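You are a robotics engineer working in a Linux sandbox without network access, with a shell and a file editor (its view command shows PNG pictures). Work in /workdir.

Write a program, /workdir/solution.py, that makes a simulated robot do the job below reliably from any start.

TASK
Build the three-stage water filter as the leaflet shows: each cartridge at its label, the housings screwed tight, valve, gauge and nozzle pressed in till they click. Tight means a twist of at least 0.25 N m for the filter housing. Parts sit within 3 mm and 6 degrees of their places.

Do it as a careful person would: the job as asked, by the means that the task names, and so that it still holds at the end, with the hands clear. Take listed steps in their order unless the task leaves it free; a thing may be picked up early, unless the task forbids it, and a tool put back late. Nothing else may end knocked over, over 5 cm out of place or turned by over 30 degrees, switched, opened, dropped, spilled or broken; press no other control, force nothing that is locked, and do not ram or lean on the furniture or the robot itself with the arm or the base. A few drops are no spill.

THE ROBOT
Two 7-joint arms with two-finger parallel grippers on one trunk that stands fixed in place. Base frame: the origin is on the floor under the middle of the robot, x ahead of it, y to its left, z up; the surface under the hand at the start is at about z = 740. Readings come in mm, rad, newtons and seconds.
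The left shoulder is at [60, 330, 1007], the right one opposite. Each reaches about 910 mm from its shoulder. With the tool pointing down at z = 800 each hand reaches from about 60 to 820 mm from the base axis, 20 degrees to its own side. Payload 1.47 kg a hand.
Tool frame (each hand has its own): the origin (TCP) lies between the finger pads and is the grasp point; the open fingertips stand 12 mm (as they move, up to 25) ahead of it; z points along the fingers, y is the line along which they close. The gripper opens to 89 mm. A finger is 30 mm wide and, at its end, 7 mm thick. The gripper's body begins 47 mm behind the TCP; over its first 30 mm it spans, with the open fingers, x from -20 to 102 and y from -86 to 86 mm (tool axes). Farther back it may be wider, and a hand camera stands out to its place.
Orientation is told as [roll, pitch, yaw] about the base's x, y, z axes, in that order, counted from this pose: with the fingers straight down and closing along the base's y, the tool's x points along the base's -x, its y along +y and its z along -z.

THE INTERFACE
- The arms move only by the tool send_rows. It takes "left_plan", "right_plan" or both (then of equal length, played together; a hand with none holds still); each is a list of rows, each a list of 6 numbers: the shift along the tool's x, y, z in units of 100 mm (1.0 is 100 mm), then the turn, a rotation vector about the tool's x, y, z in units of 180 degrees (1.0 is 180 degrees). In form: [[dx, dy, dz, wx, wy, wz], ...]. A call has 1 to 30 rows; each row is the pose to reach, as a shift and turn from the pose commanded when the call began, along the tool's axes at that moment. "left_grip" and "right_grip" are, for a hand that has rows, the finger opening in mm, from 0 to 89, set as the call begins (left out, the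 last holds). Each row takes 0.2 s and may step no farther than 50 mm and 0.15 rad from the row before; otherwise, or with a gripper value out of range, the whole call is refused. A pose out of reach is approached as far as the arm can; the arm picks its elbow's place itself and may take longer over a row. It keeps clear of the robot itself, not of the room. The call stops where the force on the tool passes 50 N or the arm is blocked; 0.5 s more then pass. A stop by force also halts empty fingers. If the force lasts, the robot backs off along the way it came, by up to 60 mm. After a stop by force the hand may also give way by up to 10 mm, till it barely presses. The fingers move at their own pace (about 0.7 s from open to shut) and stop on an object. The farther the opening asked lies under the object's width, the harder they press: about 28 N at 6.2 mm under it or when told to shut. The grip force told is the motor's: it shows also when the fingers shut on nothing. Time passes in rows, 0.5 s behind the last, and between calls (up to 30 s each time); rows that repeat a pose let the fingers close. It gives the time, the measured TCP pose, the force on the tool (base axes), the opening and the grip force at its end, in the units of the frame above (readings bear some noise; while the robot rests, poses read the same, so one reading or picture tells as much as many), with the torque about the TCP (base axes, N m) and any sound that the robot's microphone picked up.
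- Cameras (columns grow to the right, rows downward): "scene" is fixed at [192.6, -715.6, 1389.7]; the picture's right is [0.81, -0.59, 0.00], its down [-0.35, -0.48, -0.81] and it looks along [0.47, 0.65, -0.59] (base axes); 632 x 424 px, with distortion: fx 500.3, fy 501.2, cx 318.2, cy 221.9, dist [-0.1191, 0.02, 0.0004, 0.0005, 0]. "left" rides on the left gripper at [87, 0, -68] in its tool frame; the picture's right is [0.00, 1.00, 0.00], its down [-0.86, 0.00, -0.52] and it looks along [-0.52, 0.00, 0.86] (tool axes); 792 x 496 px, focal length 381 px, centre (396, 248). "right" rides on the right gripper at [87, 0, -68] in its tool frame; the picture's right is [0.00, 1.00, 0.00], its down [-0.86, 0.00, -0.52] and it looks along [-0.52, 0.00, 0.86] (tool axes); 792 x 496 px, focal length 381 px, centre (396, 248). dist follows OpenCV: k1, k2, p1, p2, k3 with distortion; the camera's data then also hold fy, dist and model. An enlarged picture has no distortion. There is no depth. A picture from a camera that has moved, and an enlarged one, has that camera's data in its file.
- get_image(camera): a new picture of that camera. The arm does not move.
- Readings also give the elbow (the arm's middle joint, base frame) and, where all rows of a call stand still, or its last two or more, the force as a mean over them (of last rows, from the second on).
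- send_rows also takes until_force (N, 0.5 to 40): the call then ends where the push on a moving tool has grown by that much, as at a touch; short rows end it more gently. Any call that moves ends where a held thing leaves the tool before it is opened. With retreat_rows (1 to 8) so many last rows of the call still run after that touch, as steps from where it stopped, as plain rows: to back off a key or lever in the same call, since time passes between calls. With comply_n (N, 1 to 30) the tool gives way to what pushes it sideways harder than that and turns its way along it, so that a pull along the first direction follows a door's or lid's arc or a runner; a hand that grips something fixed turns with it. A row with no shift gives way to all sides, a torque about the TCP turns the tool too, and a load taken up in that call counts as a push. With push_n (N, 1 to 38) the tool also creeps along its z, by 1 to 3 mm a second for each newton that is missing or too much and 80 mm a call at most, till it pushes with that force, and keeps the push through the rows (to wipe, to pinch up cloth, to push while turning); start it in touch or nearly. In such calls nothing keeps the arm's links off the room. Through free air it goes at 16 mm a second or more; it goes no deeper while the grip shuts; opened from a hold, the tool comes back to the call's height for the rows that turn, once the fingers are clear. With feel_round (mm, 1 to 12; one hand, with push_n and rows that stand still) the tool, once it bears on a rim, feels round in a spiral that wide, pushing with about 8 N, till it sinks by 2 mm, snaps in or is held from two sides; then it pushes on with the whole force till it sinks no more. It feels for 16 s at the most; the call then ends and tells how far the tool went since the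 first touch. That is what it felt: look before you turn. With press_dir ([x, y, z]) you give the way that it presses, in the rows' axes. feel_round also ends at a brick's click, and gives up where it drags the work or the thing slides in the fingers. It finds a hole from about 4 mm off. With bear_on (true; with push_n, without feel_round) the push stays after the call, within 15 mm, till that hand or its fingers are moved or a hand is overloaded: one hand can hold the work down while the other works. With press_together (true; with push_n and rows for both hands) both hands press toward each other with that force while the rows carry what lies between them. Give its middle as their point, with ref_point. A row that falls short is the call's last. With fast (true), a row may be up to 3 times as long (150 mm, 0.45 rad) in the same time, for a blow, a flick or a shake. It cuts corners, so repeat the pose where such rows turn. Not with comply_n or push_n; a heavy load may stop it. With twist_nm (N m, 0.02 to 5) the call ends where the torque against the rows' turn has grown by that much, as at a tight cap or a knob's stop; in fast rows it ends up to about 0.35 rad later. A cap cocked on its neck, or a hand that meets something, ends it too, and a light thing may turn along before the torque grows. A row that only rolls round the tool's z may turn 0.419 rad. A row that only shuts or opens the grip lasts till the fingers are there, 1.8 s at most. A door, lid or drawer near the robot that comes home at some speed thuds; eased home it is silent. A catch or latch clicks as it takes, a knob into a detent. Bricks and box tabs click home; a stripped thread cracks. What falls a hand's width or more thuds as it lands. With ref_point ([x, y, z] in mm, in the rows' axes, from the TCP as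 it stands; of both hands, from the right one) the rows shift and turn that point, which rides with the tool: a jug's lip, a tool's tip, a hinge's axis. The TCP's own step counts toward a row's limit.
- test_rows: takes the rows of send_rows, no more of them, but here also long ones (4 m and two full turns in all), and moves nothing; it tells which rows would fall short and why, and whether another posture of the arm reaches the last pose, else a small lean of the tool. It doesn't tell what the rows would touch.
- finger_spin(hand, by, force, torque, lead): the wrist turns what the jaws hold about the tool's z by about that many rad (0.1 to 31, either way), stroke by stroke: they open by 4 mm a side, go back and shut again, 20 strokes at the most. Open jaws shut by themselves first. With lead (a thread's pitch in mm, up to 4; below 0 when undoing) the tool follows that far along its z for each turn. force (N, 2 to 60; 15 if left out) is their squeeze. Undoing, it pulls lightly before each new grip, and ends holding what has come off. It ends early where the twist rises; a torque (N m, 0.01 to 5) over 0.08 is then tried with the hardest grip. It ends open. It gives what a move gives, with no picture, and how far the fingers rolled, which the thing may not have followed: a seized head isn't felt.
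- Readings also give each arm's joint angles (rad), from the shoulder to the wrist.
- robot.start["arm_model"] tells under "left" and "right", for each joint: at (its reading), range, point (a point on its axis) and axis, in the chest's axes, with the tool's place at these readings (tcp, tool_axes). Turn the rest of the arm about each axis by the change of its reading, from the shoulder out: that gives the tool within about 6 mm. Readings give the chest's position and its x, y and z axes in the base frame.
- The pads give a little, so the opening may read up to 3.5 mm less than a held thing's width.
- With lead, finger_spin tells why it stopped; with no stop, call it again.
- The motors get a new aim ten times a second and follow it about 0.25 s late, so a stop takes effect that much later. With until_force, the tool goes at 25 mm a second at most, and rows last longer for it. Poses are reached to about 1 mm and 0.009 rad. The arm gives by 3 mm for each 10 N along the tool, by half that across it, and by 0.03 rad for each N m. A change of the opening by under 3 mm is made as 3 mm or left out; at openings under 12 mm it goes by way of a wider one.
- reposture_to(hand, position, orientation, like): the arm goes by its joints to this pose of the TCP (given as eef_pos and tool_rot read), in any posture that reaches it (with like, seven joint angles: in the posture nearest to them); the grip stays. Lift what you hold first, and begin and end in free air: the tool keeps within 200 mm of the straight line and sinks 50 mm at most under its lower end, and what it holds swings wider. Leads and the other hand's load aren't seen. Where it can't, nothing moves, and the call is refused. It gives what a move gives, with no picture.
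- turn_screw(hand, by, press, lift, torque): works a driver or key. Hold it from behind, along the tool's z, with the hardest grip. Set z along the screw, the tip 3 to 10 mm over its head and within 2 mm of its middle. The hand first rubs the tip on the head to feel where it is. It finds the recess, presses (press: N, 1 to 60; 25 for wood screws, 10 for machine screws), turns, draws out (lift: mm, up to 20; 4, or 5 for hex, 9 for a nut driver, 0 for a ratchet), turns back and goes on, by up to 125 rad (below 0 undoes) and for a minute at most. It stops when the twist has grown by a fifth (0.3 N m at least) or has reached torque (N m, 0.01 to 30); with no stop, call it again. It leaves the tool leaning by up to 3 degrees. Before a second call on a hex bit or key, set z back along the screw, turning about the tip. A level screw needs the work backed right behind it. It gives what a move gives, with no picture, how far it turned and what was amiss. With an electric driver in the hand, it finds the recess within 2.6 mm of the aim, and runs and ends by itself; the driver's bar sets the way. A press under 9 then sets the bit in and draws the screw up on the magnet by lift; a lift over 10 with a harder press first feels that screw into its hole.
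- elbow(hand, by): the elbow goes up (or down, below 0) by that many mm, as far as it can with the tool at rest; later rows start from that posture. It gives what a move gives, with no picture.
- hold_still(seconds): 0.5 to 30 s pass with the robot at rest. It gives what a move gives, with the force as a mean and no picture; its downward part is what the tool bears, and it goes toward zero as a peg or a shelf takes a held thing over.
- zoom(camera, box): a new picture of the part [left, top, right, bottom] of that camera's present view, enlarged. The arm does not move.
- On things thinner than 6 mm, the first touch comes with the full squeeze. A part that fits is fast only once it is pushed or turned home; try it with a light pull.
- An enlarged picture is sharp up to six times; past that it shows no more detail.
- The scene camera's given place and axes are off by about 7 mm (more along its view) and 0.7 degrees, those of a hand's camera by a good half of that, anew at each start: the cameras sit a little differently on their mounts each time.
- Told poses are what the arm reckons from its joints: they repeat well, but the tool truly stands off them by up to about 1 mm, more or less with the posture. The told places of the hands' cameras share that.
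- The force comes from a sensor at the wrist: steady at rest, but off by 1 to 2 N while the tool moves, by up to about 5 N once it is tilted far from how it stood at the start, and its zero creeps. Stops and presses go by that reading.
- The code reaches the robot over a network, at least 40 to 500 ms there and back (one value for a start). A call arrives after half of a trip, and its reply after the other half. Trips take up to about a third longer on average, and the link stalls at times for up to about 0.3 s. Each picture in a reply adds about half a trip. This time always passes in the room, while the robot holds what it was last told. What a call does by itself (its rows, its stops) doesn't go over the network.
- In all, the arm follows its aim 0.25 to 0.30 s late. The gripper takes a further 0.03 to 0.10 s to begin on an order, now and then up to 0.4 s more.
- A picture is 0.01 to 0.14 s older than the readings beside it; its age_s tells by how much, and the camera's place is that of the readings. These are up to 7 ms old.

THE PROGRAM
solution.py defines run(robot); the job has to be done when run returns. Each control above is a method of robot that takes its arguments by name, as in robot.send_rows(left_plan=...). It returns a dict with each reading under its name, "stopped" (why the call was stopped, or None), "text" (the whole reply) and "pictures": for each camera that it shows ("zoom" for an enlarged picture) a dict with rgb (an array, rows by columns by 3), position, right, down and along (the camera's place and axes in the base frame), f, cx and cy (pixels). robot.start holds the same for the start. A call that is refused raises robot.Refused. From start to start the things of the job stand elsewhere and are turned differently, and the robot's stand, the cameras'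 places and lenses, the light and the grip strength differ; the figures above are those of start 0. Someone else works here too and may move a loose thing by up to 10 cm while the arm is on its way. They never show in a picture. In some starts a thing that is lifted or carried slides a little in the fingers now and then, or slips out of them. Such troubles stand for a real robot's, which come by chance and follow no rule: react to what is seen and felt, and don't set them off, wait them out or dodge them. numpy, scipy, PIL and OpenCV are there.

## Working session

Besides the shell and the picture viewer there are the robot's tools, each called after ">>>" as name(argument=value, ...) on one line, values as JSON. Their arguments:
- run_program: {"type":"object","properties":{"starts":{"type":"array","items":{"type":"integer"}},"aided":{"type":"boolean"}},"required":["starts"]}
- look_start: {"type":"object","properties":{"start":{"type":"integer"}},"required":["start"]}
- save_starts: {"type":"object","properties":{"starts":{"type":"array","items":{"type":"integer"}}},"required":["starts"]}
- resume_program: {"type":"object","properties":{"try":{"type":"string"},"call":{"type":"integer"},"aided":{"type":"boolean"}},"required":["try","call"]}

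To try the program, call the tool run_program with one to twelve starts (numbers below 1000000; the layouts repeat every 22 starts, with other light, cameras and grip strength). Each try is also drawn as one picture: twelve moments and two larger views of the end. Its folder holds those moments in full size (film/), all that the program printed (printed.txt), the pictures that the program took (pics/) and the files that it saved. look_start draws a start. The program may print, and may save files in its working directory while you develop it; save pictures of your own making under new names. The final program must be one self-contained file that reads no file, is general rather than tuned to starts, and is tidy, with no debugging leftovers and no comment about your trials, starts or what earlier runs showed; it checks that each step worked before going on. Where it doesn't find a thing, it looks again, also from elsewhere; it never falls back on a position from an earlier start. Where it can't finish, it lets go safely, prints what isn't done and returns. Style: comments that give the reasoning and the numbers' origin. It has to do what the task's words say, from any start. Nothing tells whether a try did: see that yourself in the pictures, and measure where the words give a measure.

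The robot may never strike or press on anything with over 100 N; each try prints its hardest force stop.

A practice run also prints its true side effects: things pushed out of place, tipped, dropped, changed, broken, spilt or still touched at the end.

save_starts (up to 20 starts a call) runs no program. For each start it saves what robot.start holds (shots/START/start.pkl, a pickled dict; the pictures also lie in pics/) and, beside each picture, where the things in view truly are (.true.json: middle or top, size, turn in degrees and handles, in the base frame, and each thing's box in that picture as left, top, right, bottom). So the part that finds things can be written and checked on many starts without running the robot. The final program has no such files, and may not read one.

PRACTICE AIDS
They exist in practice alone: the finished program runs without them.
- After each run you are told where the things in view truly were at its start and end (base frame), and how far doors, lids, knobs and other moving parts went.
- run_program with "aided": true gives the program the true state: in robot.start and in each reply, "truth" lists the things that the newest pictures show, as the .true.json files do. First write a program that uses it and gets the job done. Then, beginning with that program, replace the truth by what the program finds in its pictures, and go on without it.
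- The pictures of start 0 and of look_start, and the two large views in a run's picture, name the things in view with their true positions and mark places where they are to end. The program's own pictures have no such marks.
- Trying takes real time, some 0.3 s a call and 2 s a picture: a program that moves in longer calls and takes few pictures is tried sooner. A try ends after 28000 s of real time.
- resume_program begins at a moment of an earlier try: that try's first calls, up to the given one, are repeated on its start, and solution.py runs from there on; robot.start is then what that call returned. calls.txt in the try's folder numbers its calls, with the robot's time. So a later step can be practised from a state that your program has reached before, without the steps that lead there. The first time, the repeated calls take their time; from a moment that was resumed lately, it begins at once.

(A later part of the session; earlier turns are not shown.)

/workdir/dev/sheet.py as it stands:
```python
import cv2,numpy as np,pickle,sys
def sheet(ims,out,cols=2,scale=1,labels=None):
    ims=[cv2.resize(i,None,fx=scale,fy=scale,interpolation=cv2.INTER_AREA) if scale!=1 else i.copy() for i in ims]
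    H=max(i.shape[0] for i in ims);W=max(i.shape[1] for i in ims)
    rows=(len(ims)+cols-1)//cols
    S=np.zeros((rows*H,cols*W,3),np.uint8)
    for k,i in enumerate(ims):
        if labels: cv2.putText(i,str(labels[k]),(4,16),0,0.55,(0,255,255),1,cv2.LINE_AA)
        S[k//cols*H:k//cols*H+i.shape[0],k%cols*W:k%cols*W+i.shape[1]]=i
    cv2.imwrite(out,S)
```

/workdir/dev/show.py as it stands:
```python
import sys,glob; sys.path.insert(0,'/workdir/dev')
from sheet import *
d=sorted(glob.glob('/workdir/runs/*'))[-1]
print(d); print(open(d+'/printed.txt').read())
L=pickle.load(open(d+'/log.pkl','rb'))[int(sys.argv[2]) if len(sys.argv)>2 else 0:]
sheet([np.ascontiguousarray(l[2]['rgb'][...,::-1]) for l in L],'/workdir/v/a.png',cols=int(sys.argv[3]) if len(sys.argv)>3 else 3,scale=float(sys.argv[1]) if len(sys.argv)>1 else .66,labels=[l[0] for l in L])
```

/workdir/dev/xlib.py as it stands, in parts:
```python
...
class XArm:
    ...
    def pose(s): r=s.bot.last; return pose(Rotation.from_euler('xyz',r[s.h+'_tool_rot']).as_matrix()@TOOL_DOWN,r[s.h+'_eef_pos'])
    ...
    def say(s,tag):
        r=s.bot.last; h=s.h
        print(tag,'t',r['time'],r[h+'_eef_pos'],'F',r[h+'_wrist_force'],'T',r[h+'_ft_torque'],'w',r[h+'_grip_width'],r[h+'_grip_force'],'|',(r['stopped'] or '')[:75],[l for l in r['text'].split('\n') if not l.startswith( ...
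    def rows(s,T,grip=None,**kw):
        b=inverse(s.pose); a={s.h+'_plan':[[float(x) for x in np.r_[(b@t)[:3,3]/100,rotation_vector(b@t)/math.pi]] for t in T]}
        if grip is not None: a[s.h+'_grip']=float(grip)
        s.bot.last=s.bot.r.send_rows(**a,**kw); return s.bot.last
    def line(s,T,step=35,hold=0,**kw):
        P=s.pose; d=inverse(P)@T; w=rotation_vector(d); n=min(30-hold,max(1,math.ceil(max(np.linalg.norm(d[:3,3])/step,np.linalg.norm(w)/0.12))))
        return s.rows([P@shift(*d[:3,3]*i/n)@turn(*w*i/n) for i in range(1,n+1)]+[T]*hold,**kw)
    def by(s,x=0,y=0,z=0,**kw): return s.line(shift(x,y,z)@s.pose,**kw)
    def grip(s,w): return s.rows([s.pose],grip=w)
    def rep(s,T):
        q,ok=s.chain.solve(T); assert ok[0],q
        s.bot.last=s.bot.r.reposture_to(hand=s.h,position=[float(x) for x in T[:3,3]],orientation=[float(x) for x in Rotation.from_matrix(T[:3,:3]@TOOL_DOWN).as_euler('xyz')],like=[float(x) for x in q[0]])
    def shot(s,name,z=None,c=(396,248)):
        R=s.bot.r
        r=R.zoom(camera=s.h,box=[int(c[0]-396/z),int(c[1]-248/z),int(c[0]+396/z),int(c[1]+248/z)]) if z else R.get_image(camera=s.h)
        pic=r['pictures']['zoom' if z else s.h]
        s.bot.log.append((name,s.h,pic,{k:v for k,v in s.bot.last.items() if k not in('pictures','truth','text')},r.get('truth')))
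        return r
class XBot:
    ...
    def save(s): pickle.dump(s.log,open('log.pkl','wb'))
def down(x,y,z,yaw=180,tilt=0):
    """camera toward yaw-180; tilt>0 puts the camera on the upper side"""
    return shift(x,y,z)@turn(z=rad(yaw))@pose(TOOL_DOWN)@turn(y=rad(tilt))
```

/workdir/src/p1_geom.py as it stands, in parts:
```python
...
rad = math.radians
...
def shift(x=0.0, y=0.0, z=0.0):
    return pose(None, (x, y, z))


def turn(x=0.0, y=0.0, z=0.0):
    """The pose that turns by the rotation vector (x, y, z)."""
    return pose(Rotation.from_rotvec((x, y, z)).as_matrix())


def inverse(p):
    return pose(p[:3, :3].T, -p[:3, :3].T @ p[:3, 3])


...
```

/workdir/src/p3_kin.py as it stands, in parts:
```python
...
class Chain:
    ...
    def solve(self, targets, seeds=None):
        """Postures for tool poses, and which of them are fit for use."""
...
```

```bash
cd /workdir && cat > dev/e6.py <<'EOF'
def run(robot):
    b=XBot(robot); R=b.R; L=b.L
    def tr(A,name,tag,z=None):
        r=A.shot(tag,z,(396,300)); T=[(t['centre'],t['yaw'],t['tilt']) for t in r['truth'] if name in t['name']]; print('   ',T); return T[0] if T else None
    try:
        R.grip(40); tr(R,'nozzle','open',2); R.line(R.pose@shift(z=-70)); tr(R,'nozzle','back')
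        # from above: closing axis square to the spout; camera away from the housing
        G=down(640,-198,781.5+34+10,180,0)
        R.rep(shift(z=110)@G); R.line(shift(z=60)@G); tr(R,'nozzle','above')
        R.line(G,step=8,until_force=5); R.say('at'); R.grip(0); R.say('grip'); tr(R,'nozzle','held')
        for i in range(3):
            R.line(R.pose@turn(z=-rad(15)),twist_nm=0.5); R.say('twist'); tr(R,'nozzle','tw')
        R.rows([R.pose]*20,push_n=20); R.say('push'); tr(R,'nozzle','pushed')
        for i in range(3):
            R.line(R.pose@turn(z=-rad(14)),twist_nm=0.5); R.say('twist'); tr(R,'nozzle','tw')
    finally: b.save()
EOF
cat src/p1_geom.py src/p3_kin.py dev/xlib.py dev/e6.py > solution.py
```

```text
(no output)
```

>>> resume_program(try="025_start44", call=236, aided=true)

```text
start 44: the program ran to its end; ended at 455 s after 24 calls; force stops 0; side effects: trio nozzle is still touched; picture: runs/028_start44/film.png
truly, at the start (base frame, mm): seal ring middle [507.0, -322.0, 760.0], turned -82.0 degrees; core tube middle [540.0, -414.0, 790.0], turned -103.0 degrees; sediment cartridge middle [763.0, 261.0, 776.0], turned -169.0 degrees; seal ring middle [596.0, -309.0, 760.0], turned -82.0 degrees; core tube middle [588.0, -425.0, 790.0], turned -103.0 degrees; carbon cartridge middle [810.0, 196.0, 776.0], turned -28.0 degrees; seal ring middle [685.0, -296.0, 760.0], turned -82.0 degrees; core tube middle [637.0, -436.0, 790.0], turned -103.0 degrees; resin cartridge middle [635.0, 271.0, 776.0], turned -55.0 degrees; filter housing middle [549.0, 388.0, 767.0], turned 31.0 degrees; filter housing middle [526.0, 243.0, 787.0], turned -114.0 degrees; filter housing middle [735.0, 376.0, 767.0], turned 156.0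 degrees; inlet valve middle [786.0, 50.0, 748.0], turned 143.0 degrees; pressure gauge middle [884.0, -150.0, 762.0], turned -117.0 degrees; outlet nozzle middle [886.0, -254.0, 747.0], turned -96.0 degrees; seal holder middle [596.0, -309.0, 750.0], turned -82.0 degrees
truly, at the end (base frame, mm): seal ring middle [640.0, -117.0, 772.0], turned -95.0 degrees; core tube middle [540.0, -414.0, 790.0], turned -103.0 degrees; sediment cartridge middle [763.0, 261.0, 776.0], turned -169.0 degrees; seal ring middle [598.0, -312.0, 761.0], turned -84.0 degrees; core tube middle [588.0, -425.0, 790.0], turned -103.0 degrees; carbon cartridge middle [810.0, 196.0, 776.0], turned -28.0 degrees; core tube middle [637.0, -436.0, 790.0], turned -103.0 degrees; resin cartridge middle [635.0, 271.0, 776.0], turned -55.0 degrees; filter housing middle [549.0, 388.0, 767.0], turned 31.0 degrees; filter housing middle [640.0, -118.0, 821.0], turned 59.0 degrees; filter housing middle [735.0, 376.0, 767.0], turned 156.0 degrees; pressure gauge middle [884.0, -150.0, 762.0], turned -117.0 degrees; outlet nozzle middle [637.0, -207.0, 813.0], turned -108.0 degrees; seal holder middle [599.0, -314.0, 750.0], turned -83.0 degrees; fitting block middle [775.0, -150.0, 751.0], turned 180.0 degrees; tube block middle [588.0, -425.0, 755.0], turned -103.0 degrees
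    [([629.0, -199.0, 822.0], -177.0, 0)]
    [([629.0, -199.0, 822.0], -177.0, 0)]
    [([629.0, -199.0, 822.0], -177.0, 0)]
at t 434.3 [640.1, -197.8, 831.6] F [-0.5, -0.8, 0.8] T [0.05, -0.07, 0.01] w 39.1 0.0 | stopped in row 8 (right hand): the force on the tool changed by as much as  
grip t 435.8 [639.9, -198.2, 832.3] F [1.9, -1.5, 0.2] T [-0.1, -0.2, 0.02] w 19.0 28.1 |  
    [([629.0, -198.0, 822.0], -177.0, 1)]
twist t 438.0 [639.6, -198.0, 832.4] F [1.9, -1.5, 1.8] T [-0.09, -0.05, 0.02] w 19.0 27.6 |  
    [([629.0, -201.0, 822.0], -162.0, 2)]
twist t 440.1 [639.4, -197.8, 832.4] F [0.6, -0.6, 1.0] T [-0.02, -0.06, 0.02] w 19.0 27.6 |  
    [([630.0, -203.0, 822.0], -147.0, 2)]
twist t 442.3 [639.1, -197.7, 832.4] F [0.3, -0.6, 0.6] T [-0.01, 0.04, 0.01] w 18.7 28.1 |  
    [([632.0, -205.0, 822.0], -132.0, 1)]
push t 447.8 [640.7, -197.2, 822.5] F [-9.4, -2.9, 21.4] T [-0.01, 0.31, 0.0] w 18.7 28.6 |  ['heard: snap']
    [([634.0, -205.0, 813.0], -131.0, 3)]
twist t 450.1 [641.2, -196.0, 820.5] F [-6.0, -0.8, 17.0] T [0.14, 0.19, -0.06] w 18.7 28.0 |  
    [([634.0, -205.0, 813.0], -130.0, 2)]
twist t 452.4 [640.4, -195.4, 820.1] F [-6.9, -0.2, 16.6] T [0.05, 0.25, -0.12] w 18.4 27.5 |  
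    [([635.0, -206.0, 813.0], -121.0, 2)]
twist t 454.7 [639.8, -195.9, 819.7] F [-9.2, -0.5, 17.8] T [0.09, 0.32, -0.14] w 18.4 28.3 |  
    [([637.0, -207.0, 813.0], -108.0, 1)]
```

```bash
cd /workdir && ls runs/004_start0 runs/005_start0 runs/003_start3 runs/00[345]*/pics | head -80; ls v
```

```text
runs/003_start3:
pics

runs/003_start3/pics:
000_left.json
000_left.png
000_right.json
000_right.png
000_scene.json
000_scene.png

runs/004_start0:
calls.txt
film
film.png
pics
printed.txt
solution.py

runs/004_start0/pics:
000_left.json
000_left.png
000_right.json
000_right.png
000_scene.json
000_scene.png
001_zoom.json
001_zoom.png
003_left.json
003_left.png
004_zoom.json
004_zoom.png
005_zoom.json
005_zoom.png
006_zoom.json
006_zoom.png
007_zoom.json
007_zoom.png

runs/005_start0:
calls.txt
film
film.png
pics
printed.txt
solution.py

runs/005_start0/pics:
000_left.json
000_left.png
000_right.json
000_right.png
000_scene.json
000_scene.png
003_left.json
003_left.png
a.png
b.png
c.png
h.png
sc0.png
sc1.png
sc2.png
sc3.png
```

```bash
cd /workdir && python3 -c "
import cv2,sys
sys.path.insert(0,'dev')
from sheet import *
ims=[cv2.imread('runs/004_start0/pics/%s.png'%n) for n in ['004_zoom','005_zoom','006_zoom','007_zoom']]
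print([i.shape for i in ims])
sheet(ims,'v/a.png',cols=2,scale=1.0)
"
```

```text
[(496, 792, 3), (496, 792, 3), (496, 792, 3), (496, 792, 3)]
```

View /workdir/v/a.png

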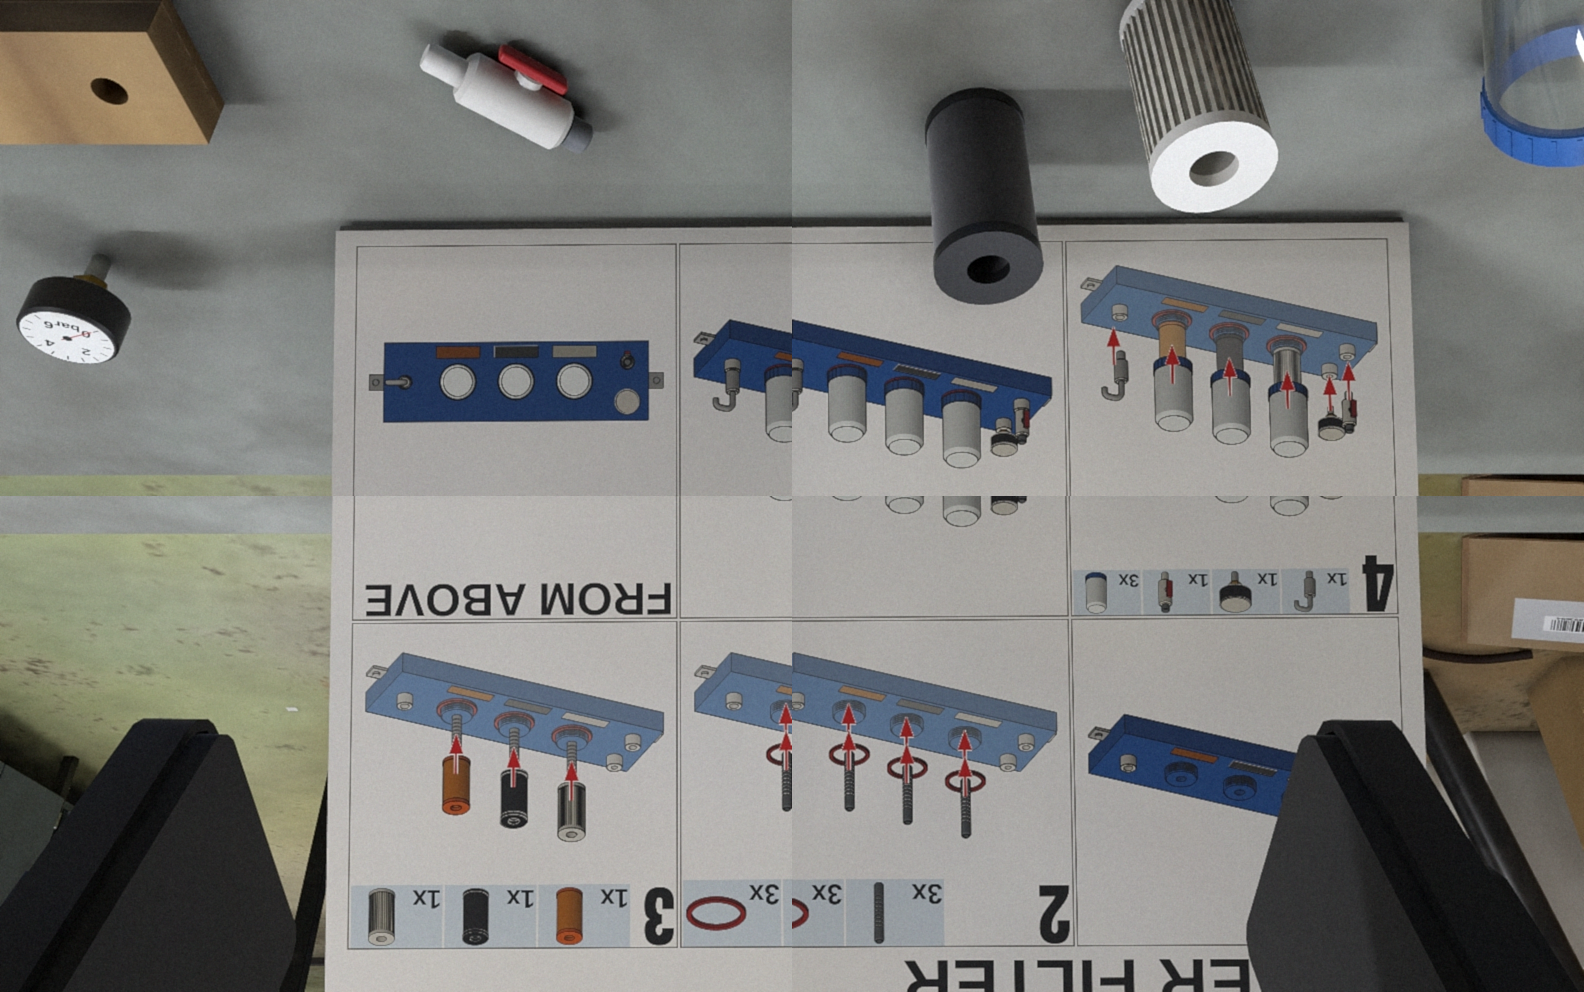

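```bash
cd /workdir && cat > dev/tab.py <<'EOF'
import json,glob,math,numpy as np,pickle
def truth(n):
    out={}
    for c in('scene','left','right'):
        for t in json.load(open(f'/workdir/shots/{n}/pics/000_{c}.true.json')):
            out[(t['name'],tuple(t['centre']))]=t
    return list(out.values())
if __name__=='__main__':
  for n in range(22):
    T=truth(n); s=''
    for key,ab in(('ring','R'),('tube','T'),('cartr','C'),('housing','H'),('valve','V'),('gauge','G'),('nozzle','N')):
        L=[t for t in T if key in t['name'] and 'block' not in t['name']]
        s+=' '+ab+':'+','.join('%d%s'%(math.hypot(t['centre'][0]-60,abs(t['centre'][1])-330),'' if t['tilt']<5 else '_' ) for t in L)
    print(n,s)
  print({t['name'] for n in range(22) for t in truth(n)})
  st=pickle.load(open('/workdir/shots/0/start.pkl','rb')); print(st['arm_model']['left']['range'])
EOF
python3 dev/tab.py; python3 -c "
import cv2,sys
sys.path.insert(0,'dev')
from sheet import *
import pickle
ims=[pickle.load(open('shots/%d/start.pkl'%n,'rb'))['pictures']['scene']['rgb'][...,::-1].copy() for n in range(22)]
ims=[cv2.resize(i,(632,424)) for i in ims]
sheet(ims,'v/a.png',cols=5,scale=0.6,labels=[str(n) for n in range(22)])
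"
```

```text
Traceback (most recent call last):
  File "/workdir/dev/tab.py", line 10, in <module>
    T=truth(n); s=''
  File "/workdir/dev/tab.py", line 6, in truth
    out[(t['name'],tuple(t['centre']))]=t
         ~^^^^^^^^
TypeError: string indices must be integers, not 'str'
```

View /workdir/v/a.png

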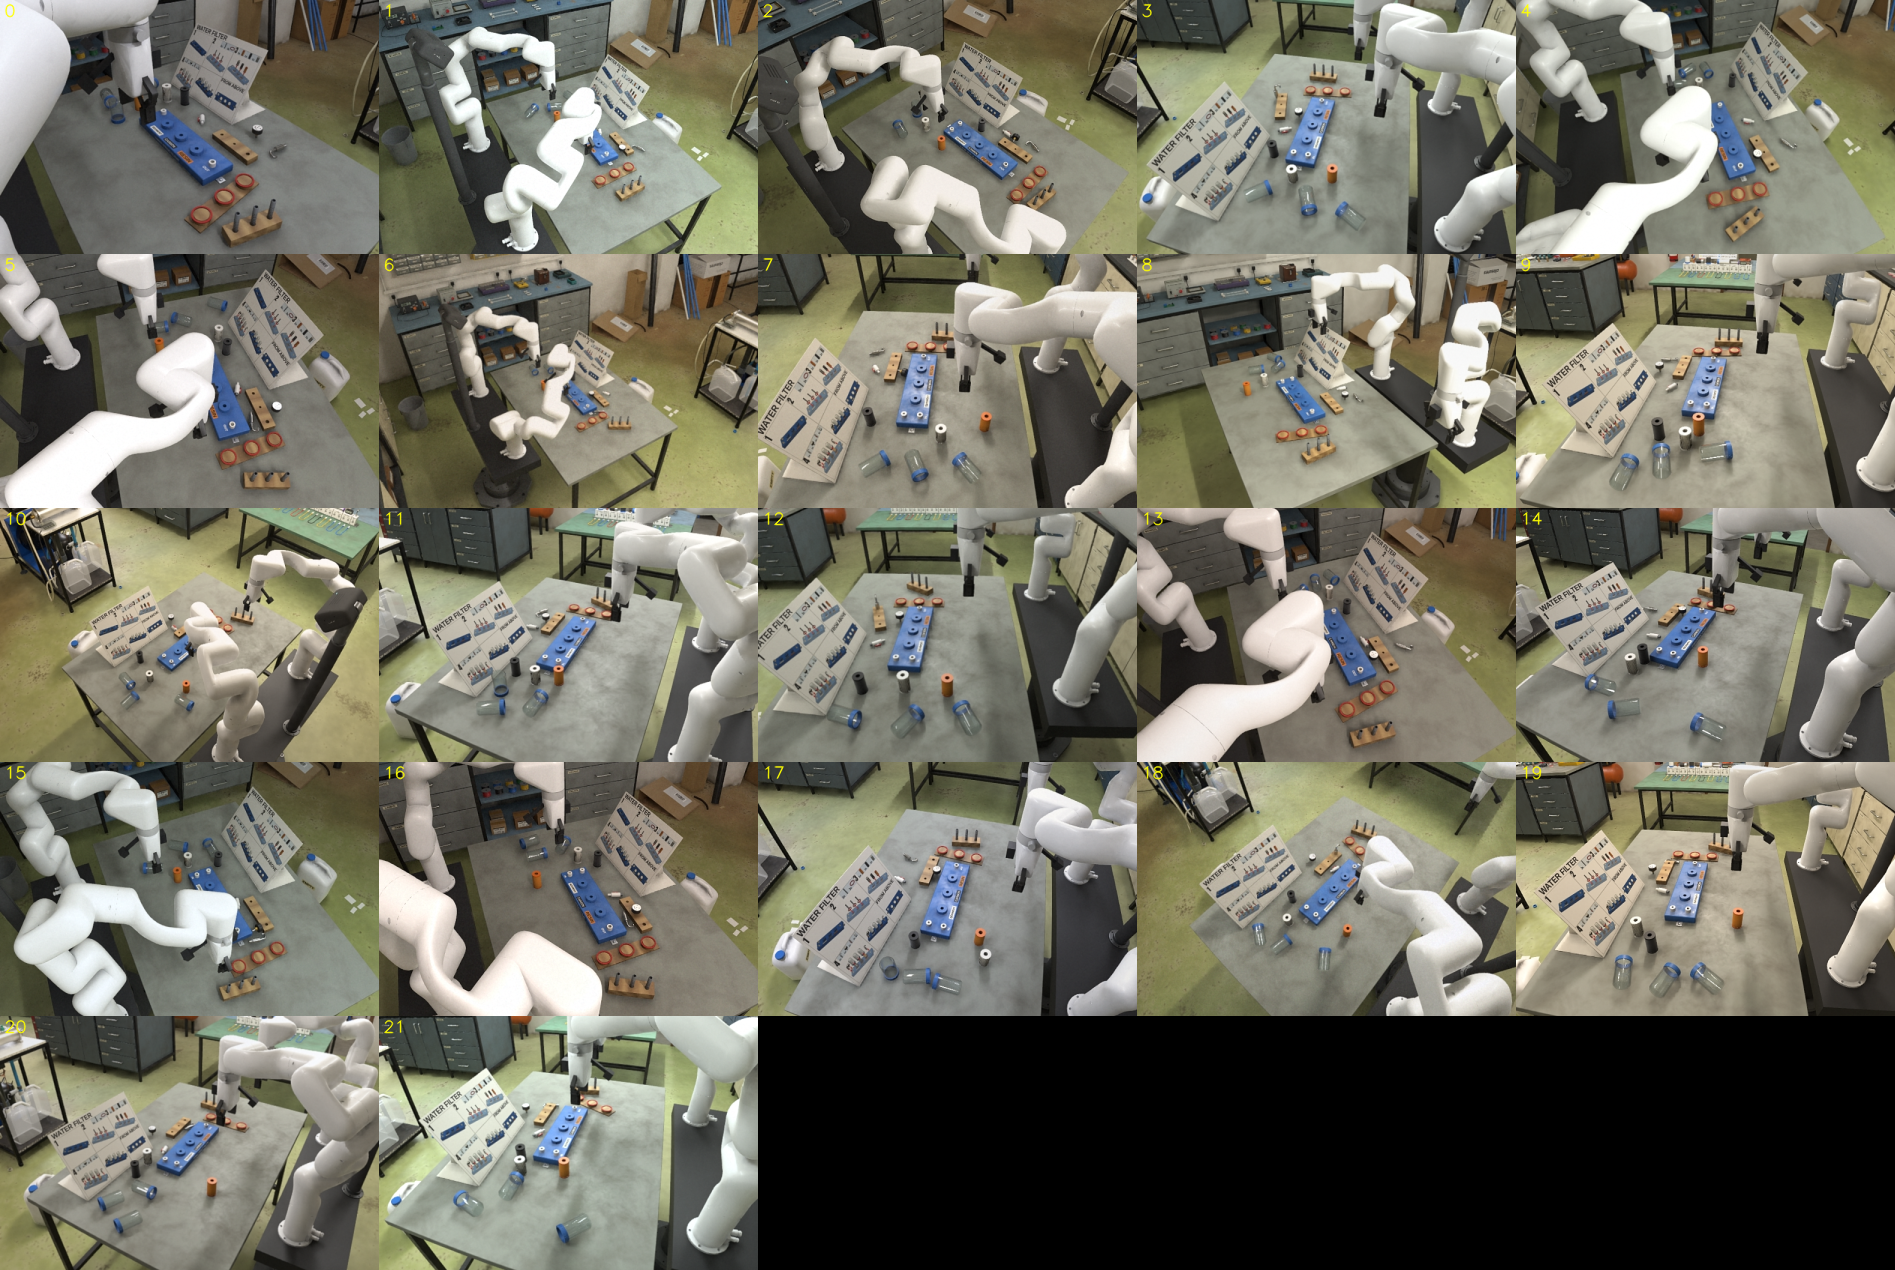

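```bash
cd /workdir && head -c 400 shots/0/pics/000_left.true.json; echo; sed -i "s/\.true\.json')):/.true.json'))['things']:/" dev/tab.py; python3 -c "
import json;d=json.load(open('shots/0/pics/000_left.true.json'));print(d.keys())"; python3 dev/tab.py
```

```text
{"time_s": 0.0, "things": [{"name": "seal ring", "centre": [507.0, -322.0, 760.0], "size": [56.0, 56.0, 4.0], "yaw": -82.0, "tilt": 0, "foot_top_z": [758.0, 762.0]}, {"name": "core tube", "centre": [540.0, -414.0, 790.0], "size": [13.0, 13.0, 88.0], "yaw": -103.0, "tilt": 0, "foot_top_z": [746.0, 834.0]}, {"name": "sediment cartridge", "centre": [763.0, 261.0, 776.0], "size": [38.0, 38.0, 72.0], "
dict_keys(['time_s', 'things'])
0  R:447,536,625 T:487,536,586 C:706,761,578 H:492_,474,676_ V:778_ G:843 N:829_
1  R:476,565,654 T:511,561,611 C:645,753,484 H:390_,532_,671_ V:698_ G:721 N:801_
2  R:512,600,689 T:548,596,646 C:508,743,554 H:379_,517,633_ V:778_ G:759_ N:782_
3  R:488,577,666 T:586,636,685 C:592,726,459 H:345_,505_,686_ V:776_ G:705 N:820
4  R:443,531,621 T:475,519,564 C:557,737,524 H:457_,547_,639_ V:775_ G:690 N:863_
5  R:530,621,711 T:577,626,676 C:692,715,424 H:437_,561_,770_ V:728_ G:784 N:686_
6  R:451,541,630 T:640,688,735 C:694,717,479 H:459_,574_,665_ V:813_ G:706 N:630_
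7  R:478,567,656 T:467,515,564 C:517,790,418 H:385_,551_,684_ V:801_ G:677_ N:821_
8  R:779,706,640 T:725,679,633 C:702,491,801 H:640_,768_,701_ V:293_ G:350 N:299_
9  R:493,582,670 T:494,542,590 C:589,688,569 H:491_,644_,745_ V:792_ G:840 N:805_
10  R:497,586,676 T:452,492,533 C:565,713,398 H:330_,550_,646_ V:785_ G:839 N:716_
11  R:501,591,680 T:519,569,618 C:612,709,541 H:534_,668_,692 V:819_ G:769 N:817_
12  R:526,615,704 T:578,620,664 C:560,705,417 H:375_,547_,736_ V:746_ G:721 N:815
13  R:483,573,662 T:463,512,562 C:647,690,529 H:516_,631_,729_ V:735_ G:717 N:875_
14  R:484,573,662 T:572,621,670 C:666,665,477 H:327_,591_,713_ V:749_ G:700 N:875_
15  R:519,609,699 T:435,486,536 C:558,702,495 H:389_,548_,695_ V:712_ G:676_ N:658_
16  R:510,600,690 T:504,552,599 C:642,728,441 H:460_,477_,605_ V:761_ G:738 N:698_
17  R:501,591,681 T:535,582,630 C:387,652,446 H:481_,592_,690 V:858_ G:687 N:832_
18  R:559,641,725 T:647,695,744 C:634,712,409 H:387_,589_,705_ V:724_ G:859 N:747
19  R:510,600,690 T:422,471,521 C:720,647,402 H:452_,579_,710_ V:763_ G:799 N:715_
20  R:446,533,621 T:601,650,700 C:695,689,357 H:604_,602_,699_ V:703_ G:847 N:714_
21  R:438,518,600 T:552,597,643 C:657,698,513 H:402_,646_,753_ V:759_ G:839 N:727_
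{'sediment cartridge', 'leaflet', 'seal ring', 'fitting block', 'resin cartridge', 'inlet valve', 'pressure gauge', 'tube block', 'seal holder', 'outlet nozzle', 'filter housing', 'carbon cartridge', 'core tube'}
[[-3.05433, 3.05433], [-2.02458, 2.05949], [-3.05433, 3.05433], [-0.05236, 3.15905], [-3.05433, 3.05433], [-1.65806, 3.10669], [-3.05433, 3.05433]]
```

```bash
cd /workdir && cat dev/ba.py dev/sheet.py dev/ringlib.py; python3 - <<'EOF'
import sys; sys.path.insert(0,'dev')
from tab import *
for n in range(22):
    T=truth(n); print(n,[(t['name'][:7],t['centre'],t['size'],t['yaw'],t['tilt']) for t in T if t['name'] in('leaflet',) or ('gauge' in t['name'] and t['tilt']>3) or ('nozzle' in t['name'] and abs(t['tilt']-90)>3)], {t['centre'][2] for t in T if 'cartr' in t['name']}, {t['tilt'] for t in T if 'valve' in t['name'] or 'hous' in t['name']}) if n in(0,2,3,6,7,8,15,20) else None
EOF
```

```text
import sys,pickle; sys.path.insert(0,'/workdir/dev'); sys.path.insert(0,'/workdir/src')
from p1_geom import *
from sheet import sheet
class V:
    def __init__(s,pic,hand='left'):
        s.hand=hand
        u,_,v=np.linalg.svd(np.column_stack([pic['right'],pic['down'],pic['along']]))
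        s.told=pose(u@v,pic['position']); s.f=pic['f']; s.c=np.array([pic['cx'],pic['cy']]); s.rgb=pic['rgb']
        im=pic['rgb'].astype(np.float32); y=im.mean(2,keepdims=True)
        s.im=cv2.GaussianBlur(y+1.5*(im-y),(0,0),0.8)
def proj(v,T,P,fs=1.0):
    L=apply(inverse(T),P); return L[:,:2]/L[:,2:]*v.f*fs+v.c-0.5
def measure(v,uv,n,reach):
    o=np.arange(-reach-1,reach+2,dtype=np.float32); t=np.c_[-n[:,1],n[:,0]]
    S=0
    for k in(-1.5,0,1.5):
        m=(uv[:,None]+o[None,:,None]*n[:,None]+k*t[:,None]).astype(np.float32)
        S=S+cv2.remap(v.im,m[...,0],m[...,1],cv2.INTER_LINEAR,borderMode=cv2.BORDER_REPLICATE)/3
    g=np.linalg.norm(S[:,2:]-S[:,:-2],axis=2)/2; o=o[1:-1]
    pk=np.zeros_like(g,bool); pk[:,1:-1]=(g[:,1:-1]>=g[:,2:])&(g[:,1:-1]>g[:,:-2])
    sc=np.where(pk,np.minimum(g,25)*np.exp(-0.5*(o/(0.6*reach))**2),0); i=np.clip(sc.argmax(1),1,len(o)-2); r=np.arange(len(g))
    a,b,c=g[r,i-1],g[r,i],g[r,i+1]
    d=o[i]+np.clip(0.5*(a-c)/np.minimum(a-2*b+c,-1e-6),-.5,.5)
    return d,np.where(sc.max(1)>0,b,0)
def twist(x): return shift(*x[:3])@turn(*(np.array(x[3:6])/100))
def ba(views,par,free,model,reaches=(12,8,5,3,3,2),step=3,occl=None,sig={},verbose=True):
    """model(par)-> list of (solids,pose); camera errors par['left0..5']"""
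    par=dict(par); par0=dict(par)
    def cam(v,p): return v.told@twist([p.get(v.hand+str(i),0) for i in range(6)])
    for reach in reaches:
        rows=[];res=[];W=[];vid=[]
        for vi,v in enumerate(views):
            T=cam(v,par); things=model(par)
            for ti,(sol,P) in enumerate(things):
              for si,so in enumerate(sol):
                eye=apply(inverse(P),T[:3,3]); pts,tan=so.edges(eye,step)
                W3=apply(P,pts); ok=apply(inverse(T),W3)[:,2]>20
                for s2,P2 in things: ok&=~hidden_by(s2,apply(inverse(P2),W3),apply(inverse(P2),T[:3,3]))
                uv=proj(v,T,W3,par.get(v.hand+'f',1)); h,w=v.rgb.shape[:2]
                ok&=(uv[:,0]>4)&(uv[:,0]<w-5)&(uv[:,1]>4)&(uv[:,1]<h-5)
                if v.f<400: ok&=~((uv[:,1]>320)&(abs(uv[:,0]-396)>130))
                if ok.sum()==0: continue
                uv=uv[ok]; t=unit(proj(v,T,W3[ok]+0.1*tan[ok]@P[:3,:3].T,par.get(v.hand+'f',1))-uv); n=np.c_[t[:,1],-t[:,0]]
                sc=max(1,v.f/381/1.5)
                d,g=measure(v,uv,n,int(reach*sc)+1)
                J=np.zeros((len(uv),len(free)))
                for j,k in enumerate(free):
                    p2=dict(par); e=1e-3 if k.endswith('f') and k[:-1] in('left','right') else 0.01; p2[k]=par.get(k,0)+e
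                    if k.startswith(('left','right')):
                        if not k.startswith(v.hand): continue
                        J[:,j]=((proj(v,cam(v,p2),W3[ok],p2.get(v.hand+'f',1))-uv)*n).sum(1)/e; continue
                    key=(k,reach,id(par))
                    if key not in CACHE: CACHE[key]=model(p2)
                    sol2,P2=CACHE[key][ti]; pts2,_=sol2[si].edges(apply(inverse(P2),T[:3,3]),step)
                    if len(pts2)!=len(pts): continue
                    J[:,j]=((proj(v,T,apply(P2,pts2[ok]),par.get(v.hand+'f',1))-uv)*n).sum(1)/e
                rows.append(J/sc);res.append(d/sc);W.append(np.clip((g-2.5)/6,0,1));vid.append(np.full(len(d),vi))
        CACHE.clear()
        J=np.vstack(rows);r=np.concatenate(res);W=np.concatenate(W);vid=np.concatenate(vid)
        x=np.zeros(len(free)); pr=np.array([1/sig.get(k,30)**2 for k in free]); dx=np.array([par.get(k,0)-par0.get(k,0) for k in free])
        for it in range(6):
            e=r-J@x; w=W/(1+(e/(reach*0.25))**2)
            x=np.linalg.solve(J.T@(J*w[:,None])+np.diag(pr),J.T@(w*r)-pr*dx)
        for k,xx in zip(free,x): par[k]=par.get(k,0)+xx
    e=r-J@x
    if verbose:
        print({k:round(float(par[k]),4 if k.endswith('f') else 2) for k in free}); print('med|e| per view',[round(float(np.median(abs(e[(vid==i)&(W>.5)]))),2) for i in range(len(views)) if ((vid==i)&(W>.5)).any()])
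    return par
CACHE={}
def draw(v,par,things,step=1.5):
    T=v.told@twist([par.get(v.hand+str(i),0) for i in range(6)]); im=np.ascontiguousarray(v.rgb[...,::-1]).copy()
    for sol,P in things:
        pts,_=visible_edges(sol,apply(inverse(P),T[:3,3]),step); W3=apply(P,pts); W3=W3[apply(inverse(T),W3)[:,2]>10]
        for u in proj(v,T,W3,par.get(v.hand+'f',1)):
            if abs(u).max()<3000: cv2.circle(im,(int(u[0]*16),int(u[1]*16)),12,(0,255,0),-1,cv2.LINE_AA,4)
    return im
import cv2,numpy as np,pickle,sys
def sheet(ims,out,cols=2,scale=1,labels=None):
    ims=[cv2.resize(i,None,fx=scale,fy=scale,interpolation=cv2.INTER_AREA) if scale!=1 else i.copy() for i in ims]
    H=max(i.shape[0] for i in ims);W=max(i.shape[1] for i in ims)
    rows=(len(ims)+cols-1)//cols
    S=np.zeros((rows*H,cols*W,3),np.uint8)
    for k,i in enumerate(ims):
        if labels: cv2.putText(i,str(labels[k]),(4,16),0,0.55,(0,255,255),1,cv2.LINE_AA)
        S[k//cols*H:k//cols*H+i.shape[0],k%cols*W:k%cols*W+i.shape[1]]=i
    cv2.imwrite(out,S)
def tipof(w): return 12+math.sqrt(55**2-(35.5-(89-w)/2)**2)-42
class Rig:
    def __init__(s,robot):
        s.r=robot; s.b=XBot(robot); s.R=R=s.b.R
        old=R.rows
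        def rows(*a,**k):
            r=old(*a,**k)
            if r['stopped'] and 'left the tool' not in r['stopped'] and 'asked' not in r['stopped']: R.say('!!')
            return r
        R.rows=rows
        s.b.L.rep(down(300,450,1100)); R.rep(down(596,-309,900,188)); s.ring(np.zeros(2))
    def post(s,i):
        a=rad(s.h['yaw']); return np.array(s.h['centre'][:2])+(i-1)*90*np.array([-math.sin(a),math.cos(a)])
    def ring(s,p,tag=None):
        r=(s.R.shot(tag,2,(396,330)) if tag else s.r.get_image(camera='right'))['truth']
        t=min((t for t in r if 'ring' in t['name']),key=lambda t:np.linalg.norm(np.array(t['centre'])[:2]-p[:2]))
        s.h=([t for t in r if 'holder' in t['name']] or [s.h])[0]
        return np.array(t['centre']),t['tilt']
    def state(s):
        l=s.b.last; return (l['right_eef_pos'][2],l['right_grip_width'],l['right_grip_force'],l['right_wrist_force'][2])
    def ready(s,i):
        R=s.R
        for n in range(3):
            R.line(down(*s.post(i),850,188),grip=68); c,t=s.ring(s.post(i)); d=c[:2]-s.post(i)
            if abs(c[2]-760)<.5 and min(t,180-t)<=1: return c
            if np.linalg.norm(d)>16 or n==2: return None
            yaw=(math.degrees(math.atan2(d[1],d[0]))+90-98)%180+98
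            R.line(down(*s.post(i),800,yaw),grip=89); R.line(down(*s.post(i),765,yaw),step=10); R.line(down(*s.post(i),772,yaw),grip=57); R.grip(70); R.by(z=50)
    def carry_drop(s,i,boss=False,w=27):
        R=s.R
        R.by(z=30); R.line(down(*s.post(i),860,188)); R.by(x=-80); R.by(x=80)
        c,t=s.ring(s.post(i)); rel=apply(inverse(R.pose),c); held=c[2]>800
        if not held: return f'LOST {(c[:2]-s.post(i)).round()} {t}'
        out=f'HELD rel {rel.round(1)} tilt {t} {s.state()[1:3]}'
        post,top=(np.array([640,-30+88*(i-1)]),784) if boss else (s.post(i),761)
        d=(R.pose[:3,3]-c)[:2]
        R.line(down(*(post+d),850,188)); R.line(down(*(post+d),top+1.5+tipof(w),188),step=12,hold=1); R.grip(64); R.by(z=60)
        c,t=s.ring(post); return out+f' -> {(c-np.r_[post,772 if boss else 760]).round()} {t}'
0 [] {776.0} {0, 90}
2 [('pressur', [812.0, -221.0, 759.0], [38.0, 38.0, 44.0], 106.0, 90)] {776.0} {0, 90}
3 [('outlet ', [872.0, -213.0, 789.0], [39.0, 19.0, 81.0], -164.0, 1)] {776.0} {90}
6 [] {776.0} {90}
7 [('pressur', [728.0, -214.0, 758.0], [38.0, 38.0, 44.0], -109.0, 90)] {776.0} {90}
8 [('leaflet', [347.0, -551.0, 873.0], [420.0, 193.0, 265.0], 94.0, 0)] {776.0} {90}
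15 [('pressur', [727.0, -216.0, 759.0], [38.0, 38.0, 44.0], 92.0, 90)] {776.0} {90}
20 [] {776.0} {90}
```

```bash
cd /workdir && python3 - <<'EOF'
import sys; sys.path.insert(0,'dev')
from tab import *
seen={}
for n in range(22):
    for t in truth(n): seen.setdefault(t['name'],set()).add((tuple(t['size']),t['centre'][2],t['tilt']))
for k,v in seen.items(): print(k,sorted(v)[:7])
for n in (5,6,16):
    print(n,[(t['name'][:7],t['centre'],t['yaw'],t['tilt']) for t in truth(n) if any(k in t['name'] for k in('nozzle','fitting','gauge'))])
import pickle
st=pickle.load(open('shots/0/start.pkl','rb')); print(st.keys()); print({k:v for k,v in st['pictures']['left'].items() if k!='rgb'}); print(st['arm_model']['left'])
L=pickle.load(open('runs/006_start0/log.pkl','rb')); print([(l[0],l[1]) for l in L])
EOF
```

```text
seal ring [((56.0, 56.0, 4.0), 760.0, 0)]
core tube [((13.0, 13.0, 88.0), 790.0, 0)]
sediment cartridge [((38.0, 38.0, 72.0), 776.0, 0)]
carbon cartridge [((38.0, 38.0, 72.0), 776.0, 0)]
resin cartridge [((38.0, 38.0, 72.0), 776.0, 0)]
filter housing [((54.0, 54.0, 94.0), 767.0, 90), ((54.0, 54.0, 94.0), 787.0, 0)]
inlet valve [((19.0, 26.0, 64.0), 748.0, 90), ((19.0, 26.0, 64.0), 749.0, 90), ((19.0, 26.0, 64.0), 753.0, 90)]
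pressure gauge [((38.0, 38.0, 44.0), 758.0, 90), ((38.0, 38.0, 44.0), 759.0, 90), ((38.0, 38.0, 44.0), 762.0, 0), ((38.0, 38.0, 44.0), 770.0, 0)]
outlet nozzle [((39.0, 19.0, 81.0), 747.0, 90), ((39.0, 19.0, 81.0), 751.0, 93), ((39.0, 19.0, 81.0), 789.0, 0), ((39.0, 19.0, 81.0), 789.0, 1)]
seal holder [((60.0, 250.0, 21.0), 750.0, 0)]
tube block [((48.0, 148.0, 30.0), 755.0, 0)]
leaflet [((420.0, 193.0, 265.0), 873.0, 0)]
fitting block [((48.0, 178.0, 22.0), 751.0, 0)]
5 [('pressur', [829.0, -174.0, 762.0], -22.0, 0), ('outlet ', [733.0, -196.0, 747.0], -20.0, 90)]
6 [('pressur', [742.0, -147.0, 762.0], -137.0, 0), ('outlet ', [690.0, -318.0, 751.0], -125.0, 93)]
16 [('pressur', [778.0, -157.0, 770.0], -89.0, 0), ('outlet ', [740.0, -170.0, 747.0], -15.0, 90)]
dict_keys(['stopped', 'text', 'time', 'left_eef_pos', 'left_tool_rot', 'left_wrist_force', 'left_ft_torque', 'left_grip_width', 'left_grip_force', 'left_joint angles', 'left_elbow', 'right_eef_pos', 'right_tool_rot', 'right_wrist_force', 'right_ft_torque', 'right_grip_width', 'right_grip_force', 'right_joint angles', 'right_elbow', 'chest position', 'chest axes', 'pictures', 'arm_model'])
{'position': array([ 425. ,   98.7, 1097.3]), 'right': array([1.e-04, 1.e+00, 7.e-04]), 'down': array([ 8.555e-01, -4.000e-04,  5.179e-01]), 'along': array([ 5.179e-01,  6.000e-04, -8.555e-01]), 'f': 381.2, 'cx': 396.0, 'cy': 248.0, 'age_s': 0.032}
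{'at': [0.09372, 0.10385, 0.40108, 1.74585, -0.04259, 1.30044, -2.63667], 'range': [[-3.05433, 3.05433], [-2.02458, 2.05949], [-3.05433, 3.05433], [-0.05236, 3.15905], [-3.05433, 3.05433], [-1.65806, 3.10669], [-3.05433, 3.05433]], 'point': [[60.0, 330.0, 0.0], [60.0, 330.0, 0.0], [90.2, 327.2, 291.4], [136.2, 302.3, 286.4], [444.9, 135.7, 269.5], [444.9, 135.7, 269.5], [511.4, 99.0, 172.5]], 'axis': [[0.0, 0.0, -1.0], [0.0935, 0.9956, 0.0], [-0.1032, 0.0097, -0.9946], [0.4728, 0.8803, -0.0405], [-0.8438, 0.4655, 0.2672], [0.4831, 0.8755, 0.0005], [-0.0001, -0.0005, 1.0]], 'slides': [False, False, False, False, False, False, False], 'tcp': [511.4, 99.1, 22.7], 'tool_axes': [[-1.0, -0.0007, -0.0001], [-0.0007, 1.0, 0.0005], [0.0001, 0.0005, -1.0]]}
[('M180_90_0', 'left'), ('M180_60_0', 'left'), ('M120_60_0', 'left'), ('M90_65_0', 'left'), ('M60_75_0', 'left'), ('M180_80_-60', 'left'), ('M180_80_60', 'left'), ('M180_80_-120', 'left'), ('M180_80_120', 'left'), ('M180_80_180', 'left'), ('boss side', 'left'), ('boss top', 'left'), ('port side', 'left'), ('port top', 'left'), ('valve', 'left'), ('housing lying', 'left'), ('housing lying', 'left'), ('housing standing', 'left'), ('housing lying2', 'left'), ('resin', 'left'), ('leaflet', 'left'), ('leaflet', 'left'), ('ring top', 'right'), ('ring side', 'right'), ('tubes', 'right'), ('tubes top', 'right'), ('nozzle', 'right'), ('gauge', 'right'), ('gauge', 'right'), ('block', 'right'), ('out port', 'right')]
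```

```bash
cd /workdir && cat > dev/e7.py <<'EOF'
def run(robot):
    b=XBot(robot)
    CAM=np.array([87,0,-68.]); 
    def look(A,eye,yaw,tilt,tag):
        T=down(0,0,0,yaw,tilt); T=shift(*(np.array(eye)-T[:3,:3]@CAM))@T
        q,ok=A.chain.solve(T)
        if not ok[0]: print('skip',A.h,tag,q.round(2)); return False
        try: A.rep(T)
        except robot.Refused as e: print('refused',tag,e); return False
        b.last=robot.hold_still(seconds=0.5); A.shot(tag)
        if np.abs(A.q-q[0]).max()>0.1: print('joints differ',tag,(A.q-q[0]).round(2))
        return True
    def park(A): A.rep(down(250,480 if A.h=='left' else -480,1130))
    try:
        for A in (b.L,b.R): A.by(z=max(0,1110-A.pose[2,3])); park(A)
        for A,s in((b.L,1),(b.R,-1)):
            for x,y in((480,560),(780,520),(780,170),(480,170)): look(A,(x,s*y,1200),180,31,'survey')
            park(A)
        acc=0;cnt=0
        for _,h,p,_,_ in b.log:
            F=pose(np.column_stack([p['right'],p['down'],p['along']]),p['position']); K=np.array([[p['f'],0,p['cx']],[0,p['f'],p['cy']],[0,0,1]])
            H=K@inverse(F)[:3]@np.array([[4,0,200],[0,4,-900],[0,0,770],[0,0,1.]]); im=p['rgb'].astype(np.float32)
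            m=np.dstack([(im[...,2]>1.5*im[...,0]+10),np.ones(im.shape[:2])]).astype(np.float32)
            acc=acc+cv2.warpPerspective(m,H,(220,450),flags=cv2.WARP_INVERSE_MAP|cv2.INTER_LINEAR)
        n,lab,st,c=cv2.connectedComponentsWithStats((acc[...,0]/(acc[...,1]+.3)>.5).astype(np.uint8)); k=1+st[1:,4].argmax(); M=c[k]*4+(200,-900); print('manifold',M.round())
        for A,s in((b.L,1),(b.R,-1)):
            for yaw,tilt in((180,45),(260,0),(180,0),(100,0)):
                T=down(0,0,0,yaw,tilt); d=T[:3,:3]@np.array([-.518,0,.855])
                look(A,np.r_[M+(0,s*50),770]-270*d,yaw,tilt,'calib')
            A.by(z=80); park(A)
    finally:
        b.log.append(('start',None,None,{k:v for k,v in robot.start.items() if k!='pictures'},None)); b.save()
EOF
cat src/p1_geom.py src/p3_kin.py dev/xlib.py dev/e7.py > solution.py
```

```text
(no output)
```

>>> run_program(starts=[8,5], aided=true)

```text
start 8: the program ran to its end; ended at 68 s after 46 calls; force stops 0; side effects: none; picture: runs/029_start8/film.png
truly, at the start (base frame, mm): seal ring middle [797.0, -77.0, 760.0], turned 74.0 degrees; core tube middle [749.0, 104.0, 790.0], turned 95.0 degrees; sediment cartridge middle [726.0, -552.0, 776.0], turned 112.0 degrees; seal ring middle [710.0, -52.0, 760.0], turned 74.0 degrees; core tube middle [699.0, 100.0, 790.0], turned 95.0 degrees; carbon cartridge middle [499.0, -550.0, 776.0], turned 17.0 degrees; seal ring middle [624.0, -27.0, 760.0], turned 74.0 degrees; core tube middle [649.0, 96.0, 790.0], turned 95.0 degrees; resin cartridge middle [841.0, -512.0, 776.0], turned 43.0 degrees; filter housing middle [597.0, -680.0, 767.0], turned -14.0 degrees; filter housing middle [729.0, -709.0, 767.0], turned -65.0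 degrees; filter housing middle [575.0, -807.0, 767.0], turned -117.0 degrees; inlet valve middle [352.0, -304.0, 748.0], turned -98.0 degrees; pressure gauge middle [387.0, -205.0, 762.0], turned 8.0 degrees; outlet nozzle middle [318.0, -178.0, 747.0], turned 172.0 degrees; leaflet middle [347.0, -551.0, 873.0], turned 94.0 degrees
truly, at the end (base frame, mm): seal ring middle [797.0, -77.0, 760.0], turned 74.0 degrees; core tube middle [749.0, 104.0, 790.0], turned 95.0 degrees; sediment cartridge middle [726.0, -552.0, 776.0], turned 112.0 degrees; seal ring middle [710.0, -52.0, 760.0], turned 74.0 degrees; core tube middle [699.0, 100.0, 790.0], turned 95.0 degrees; carbon cartridge middle [499.0, -550.0, 776.0], turned 17.0 degrees; seal ring middle [624.0, -27.0, 760.0], turned 74.0 degrees; core tube middle [649.0, 96.0, 790.0], turned 95.0 degrees; resin cartridge middle [841.0, -512.0, 776.0], turned 43.0 degrees; filter housing middle [597.0, -680.0, 767.0], turned -14.0 degrees; filter housing middle [729.0, -709.0, 767.0], turned -65.0 degrees; filter housing middle [575.0, -807.0, 767.0], turned -117.0 degrees; inlet valve middle [352.0, -304.0, 748.0], turned -98.0 degrees; pressure gauge middle [387.0, -205.0, 762.0], turned 8.0 degrees; outlet nozzle middle [318.0, -178.0, 747.0], turned 172.0 degrees; leaflet middle [347.0, -551.0, 873.0], turned 94.0 degrees
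manifold [ 607. -314.]
skip left calib [[ 0.77  1.16  0.    0.4  -0.    1.47  2.17]]
skip left calib [[ 0.78  1.2   0.    0.4  -0.    1.34  0.78]]
skip left calib [[ 0.86  1.2   0.    0.4  -0.    1.33 -0.53]]
skip right calib [[ 0.35 -0.17 -0.47  2.78 -0.1  -0.27 -0.04]]

start 5: the program ran to its end; ended at 86 s after 52 calls; force stops 0; side effects: none; picture: runs/029_start5/film.png
truly, at the start (base frame, mm): seal ring middle [590.0, -299.0, 760.0], turned -86.0 degrees; core tube middle [634.0, -397.0, 790.0], turned -108.0 degrees; sediment cartridge middle [748.0, 253.0, 776.0], turned -91.0 degrees; seal ring middle [680.0, -293.0, 760.0], turned -86.0 degrees; core tube middle [681.0, -413.0, 790.0], turned -108.0 degrees; carbon cartridge middle [756.0, 163.0, 776.0], turned 64.0 degrees; seal ring middle [770.0, -287.0, 760.0], turned -86.0 degrees; core tube middle [729.0, -428.0, 790.0], turned -108.0 degrees; resin cartridge middle [476.0, 248.0, 776.0], turned 47.0 degrees; filter housing middle [495.0, 377.0, 767.0], turned 124.0 degrees; filter housing middle [617.0, 397.0, 767.0], turned -92.0 degrees; filter housing middle [819.0, 465.0, 767.0], turned 86.0 degrees; inlet valve middle [729.0, -42.0, 748.0], turned -28.0 degrees; pressure gauge middle [829.0, -174.0, 762.0], turned -22.0 degrees; outlet nozzle middle [733.0, -196.0, 747.0], turned -20.0 degrees; seal holder middle [680.0, -293.0, 750.0], turned -86.0 degrees
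truly, at the end (base frame, mm): seal ring middle [590.0, -299.0, 760.0], turned -86.0 degrees; core tube middle [634.0, -397.0, 790.0], turned -108.0 degrees; sediment cartridge middle [748.0, 253.0, 776.0], turned -91.0 degrees; seal ring middle [680.0, -293.0, 760.0], turned -86.0 degrees; core tube middle [681.0, -413.0, 790.0], turned -108.0 degrees; carbon cartridge middle [756.0, 163.0, 776.0], turned 64.0 degrees; seal ring middle [770.0, -287.0, 760.0], turned -86.0 degrees; core tube middle [729.0, -428.0, 790.0], turned -108.0 degrees; resin cartridge middle [476.0, 248.0, 776.0], turned 47.0 degrees; filter housing middle [495.0, 377.0, 767.0], turned 124.0 degrees; filter housing middle [617.0, 397.0, 767.0], turned -92.0 degrees; filter housing middle [819.0, 465.0, 767.0], turned 86.0 degrees; inlet valve middle [729.0, -42.0, 748.0], turned -28.0 degrees; pressure gauge middle [829.0, -174.0, 762.0], turned -22.0 degrees; outlet nozzle middle [733.0, -196.0, 747.0], turned -20.0 degrees
manifold [648. -37.]
skip left calib [[ 0.46  1.13 -0.    0.4   0.    1.59  0.46]]
skip left calib [[ 0.55  1.12 -0.    0.4   0.    1.62 -0.84]]
```

```bash
cd /workdir; python3 dev/show.py 0.5 0 4 2>&1 | tail -1; ls runs | tail -3
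```

```text
TypeError: 'NoneType' object is not subscriptable
028_start44
029_start5
029_start8
```

```bash
cd /workdir && python3 - <<'EOF'
import sys; sys.path.insert(0,'dev')
from sheet import *
L=pickle.load(open('runs/029_start8/log.pkl','rb'))[:8]+pickle.load(open('runs/029_start5/log.pkl','rb'))[:12]
sheet([np.ascontiguousarray(l[2]['rgb'][...,::-1]) for l in L if l[2]],'v/a.png',cols=4,scale=.6)
EOF
```

```text
(no output)
```

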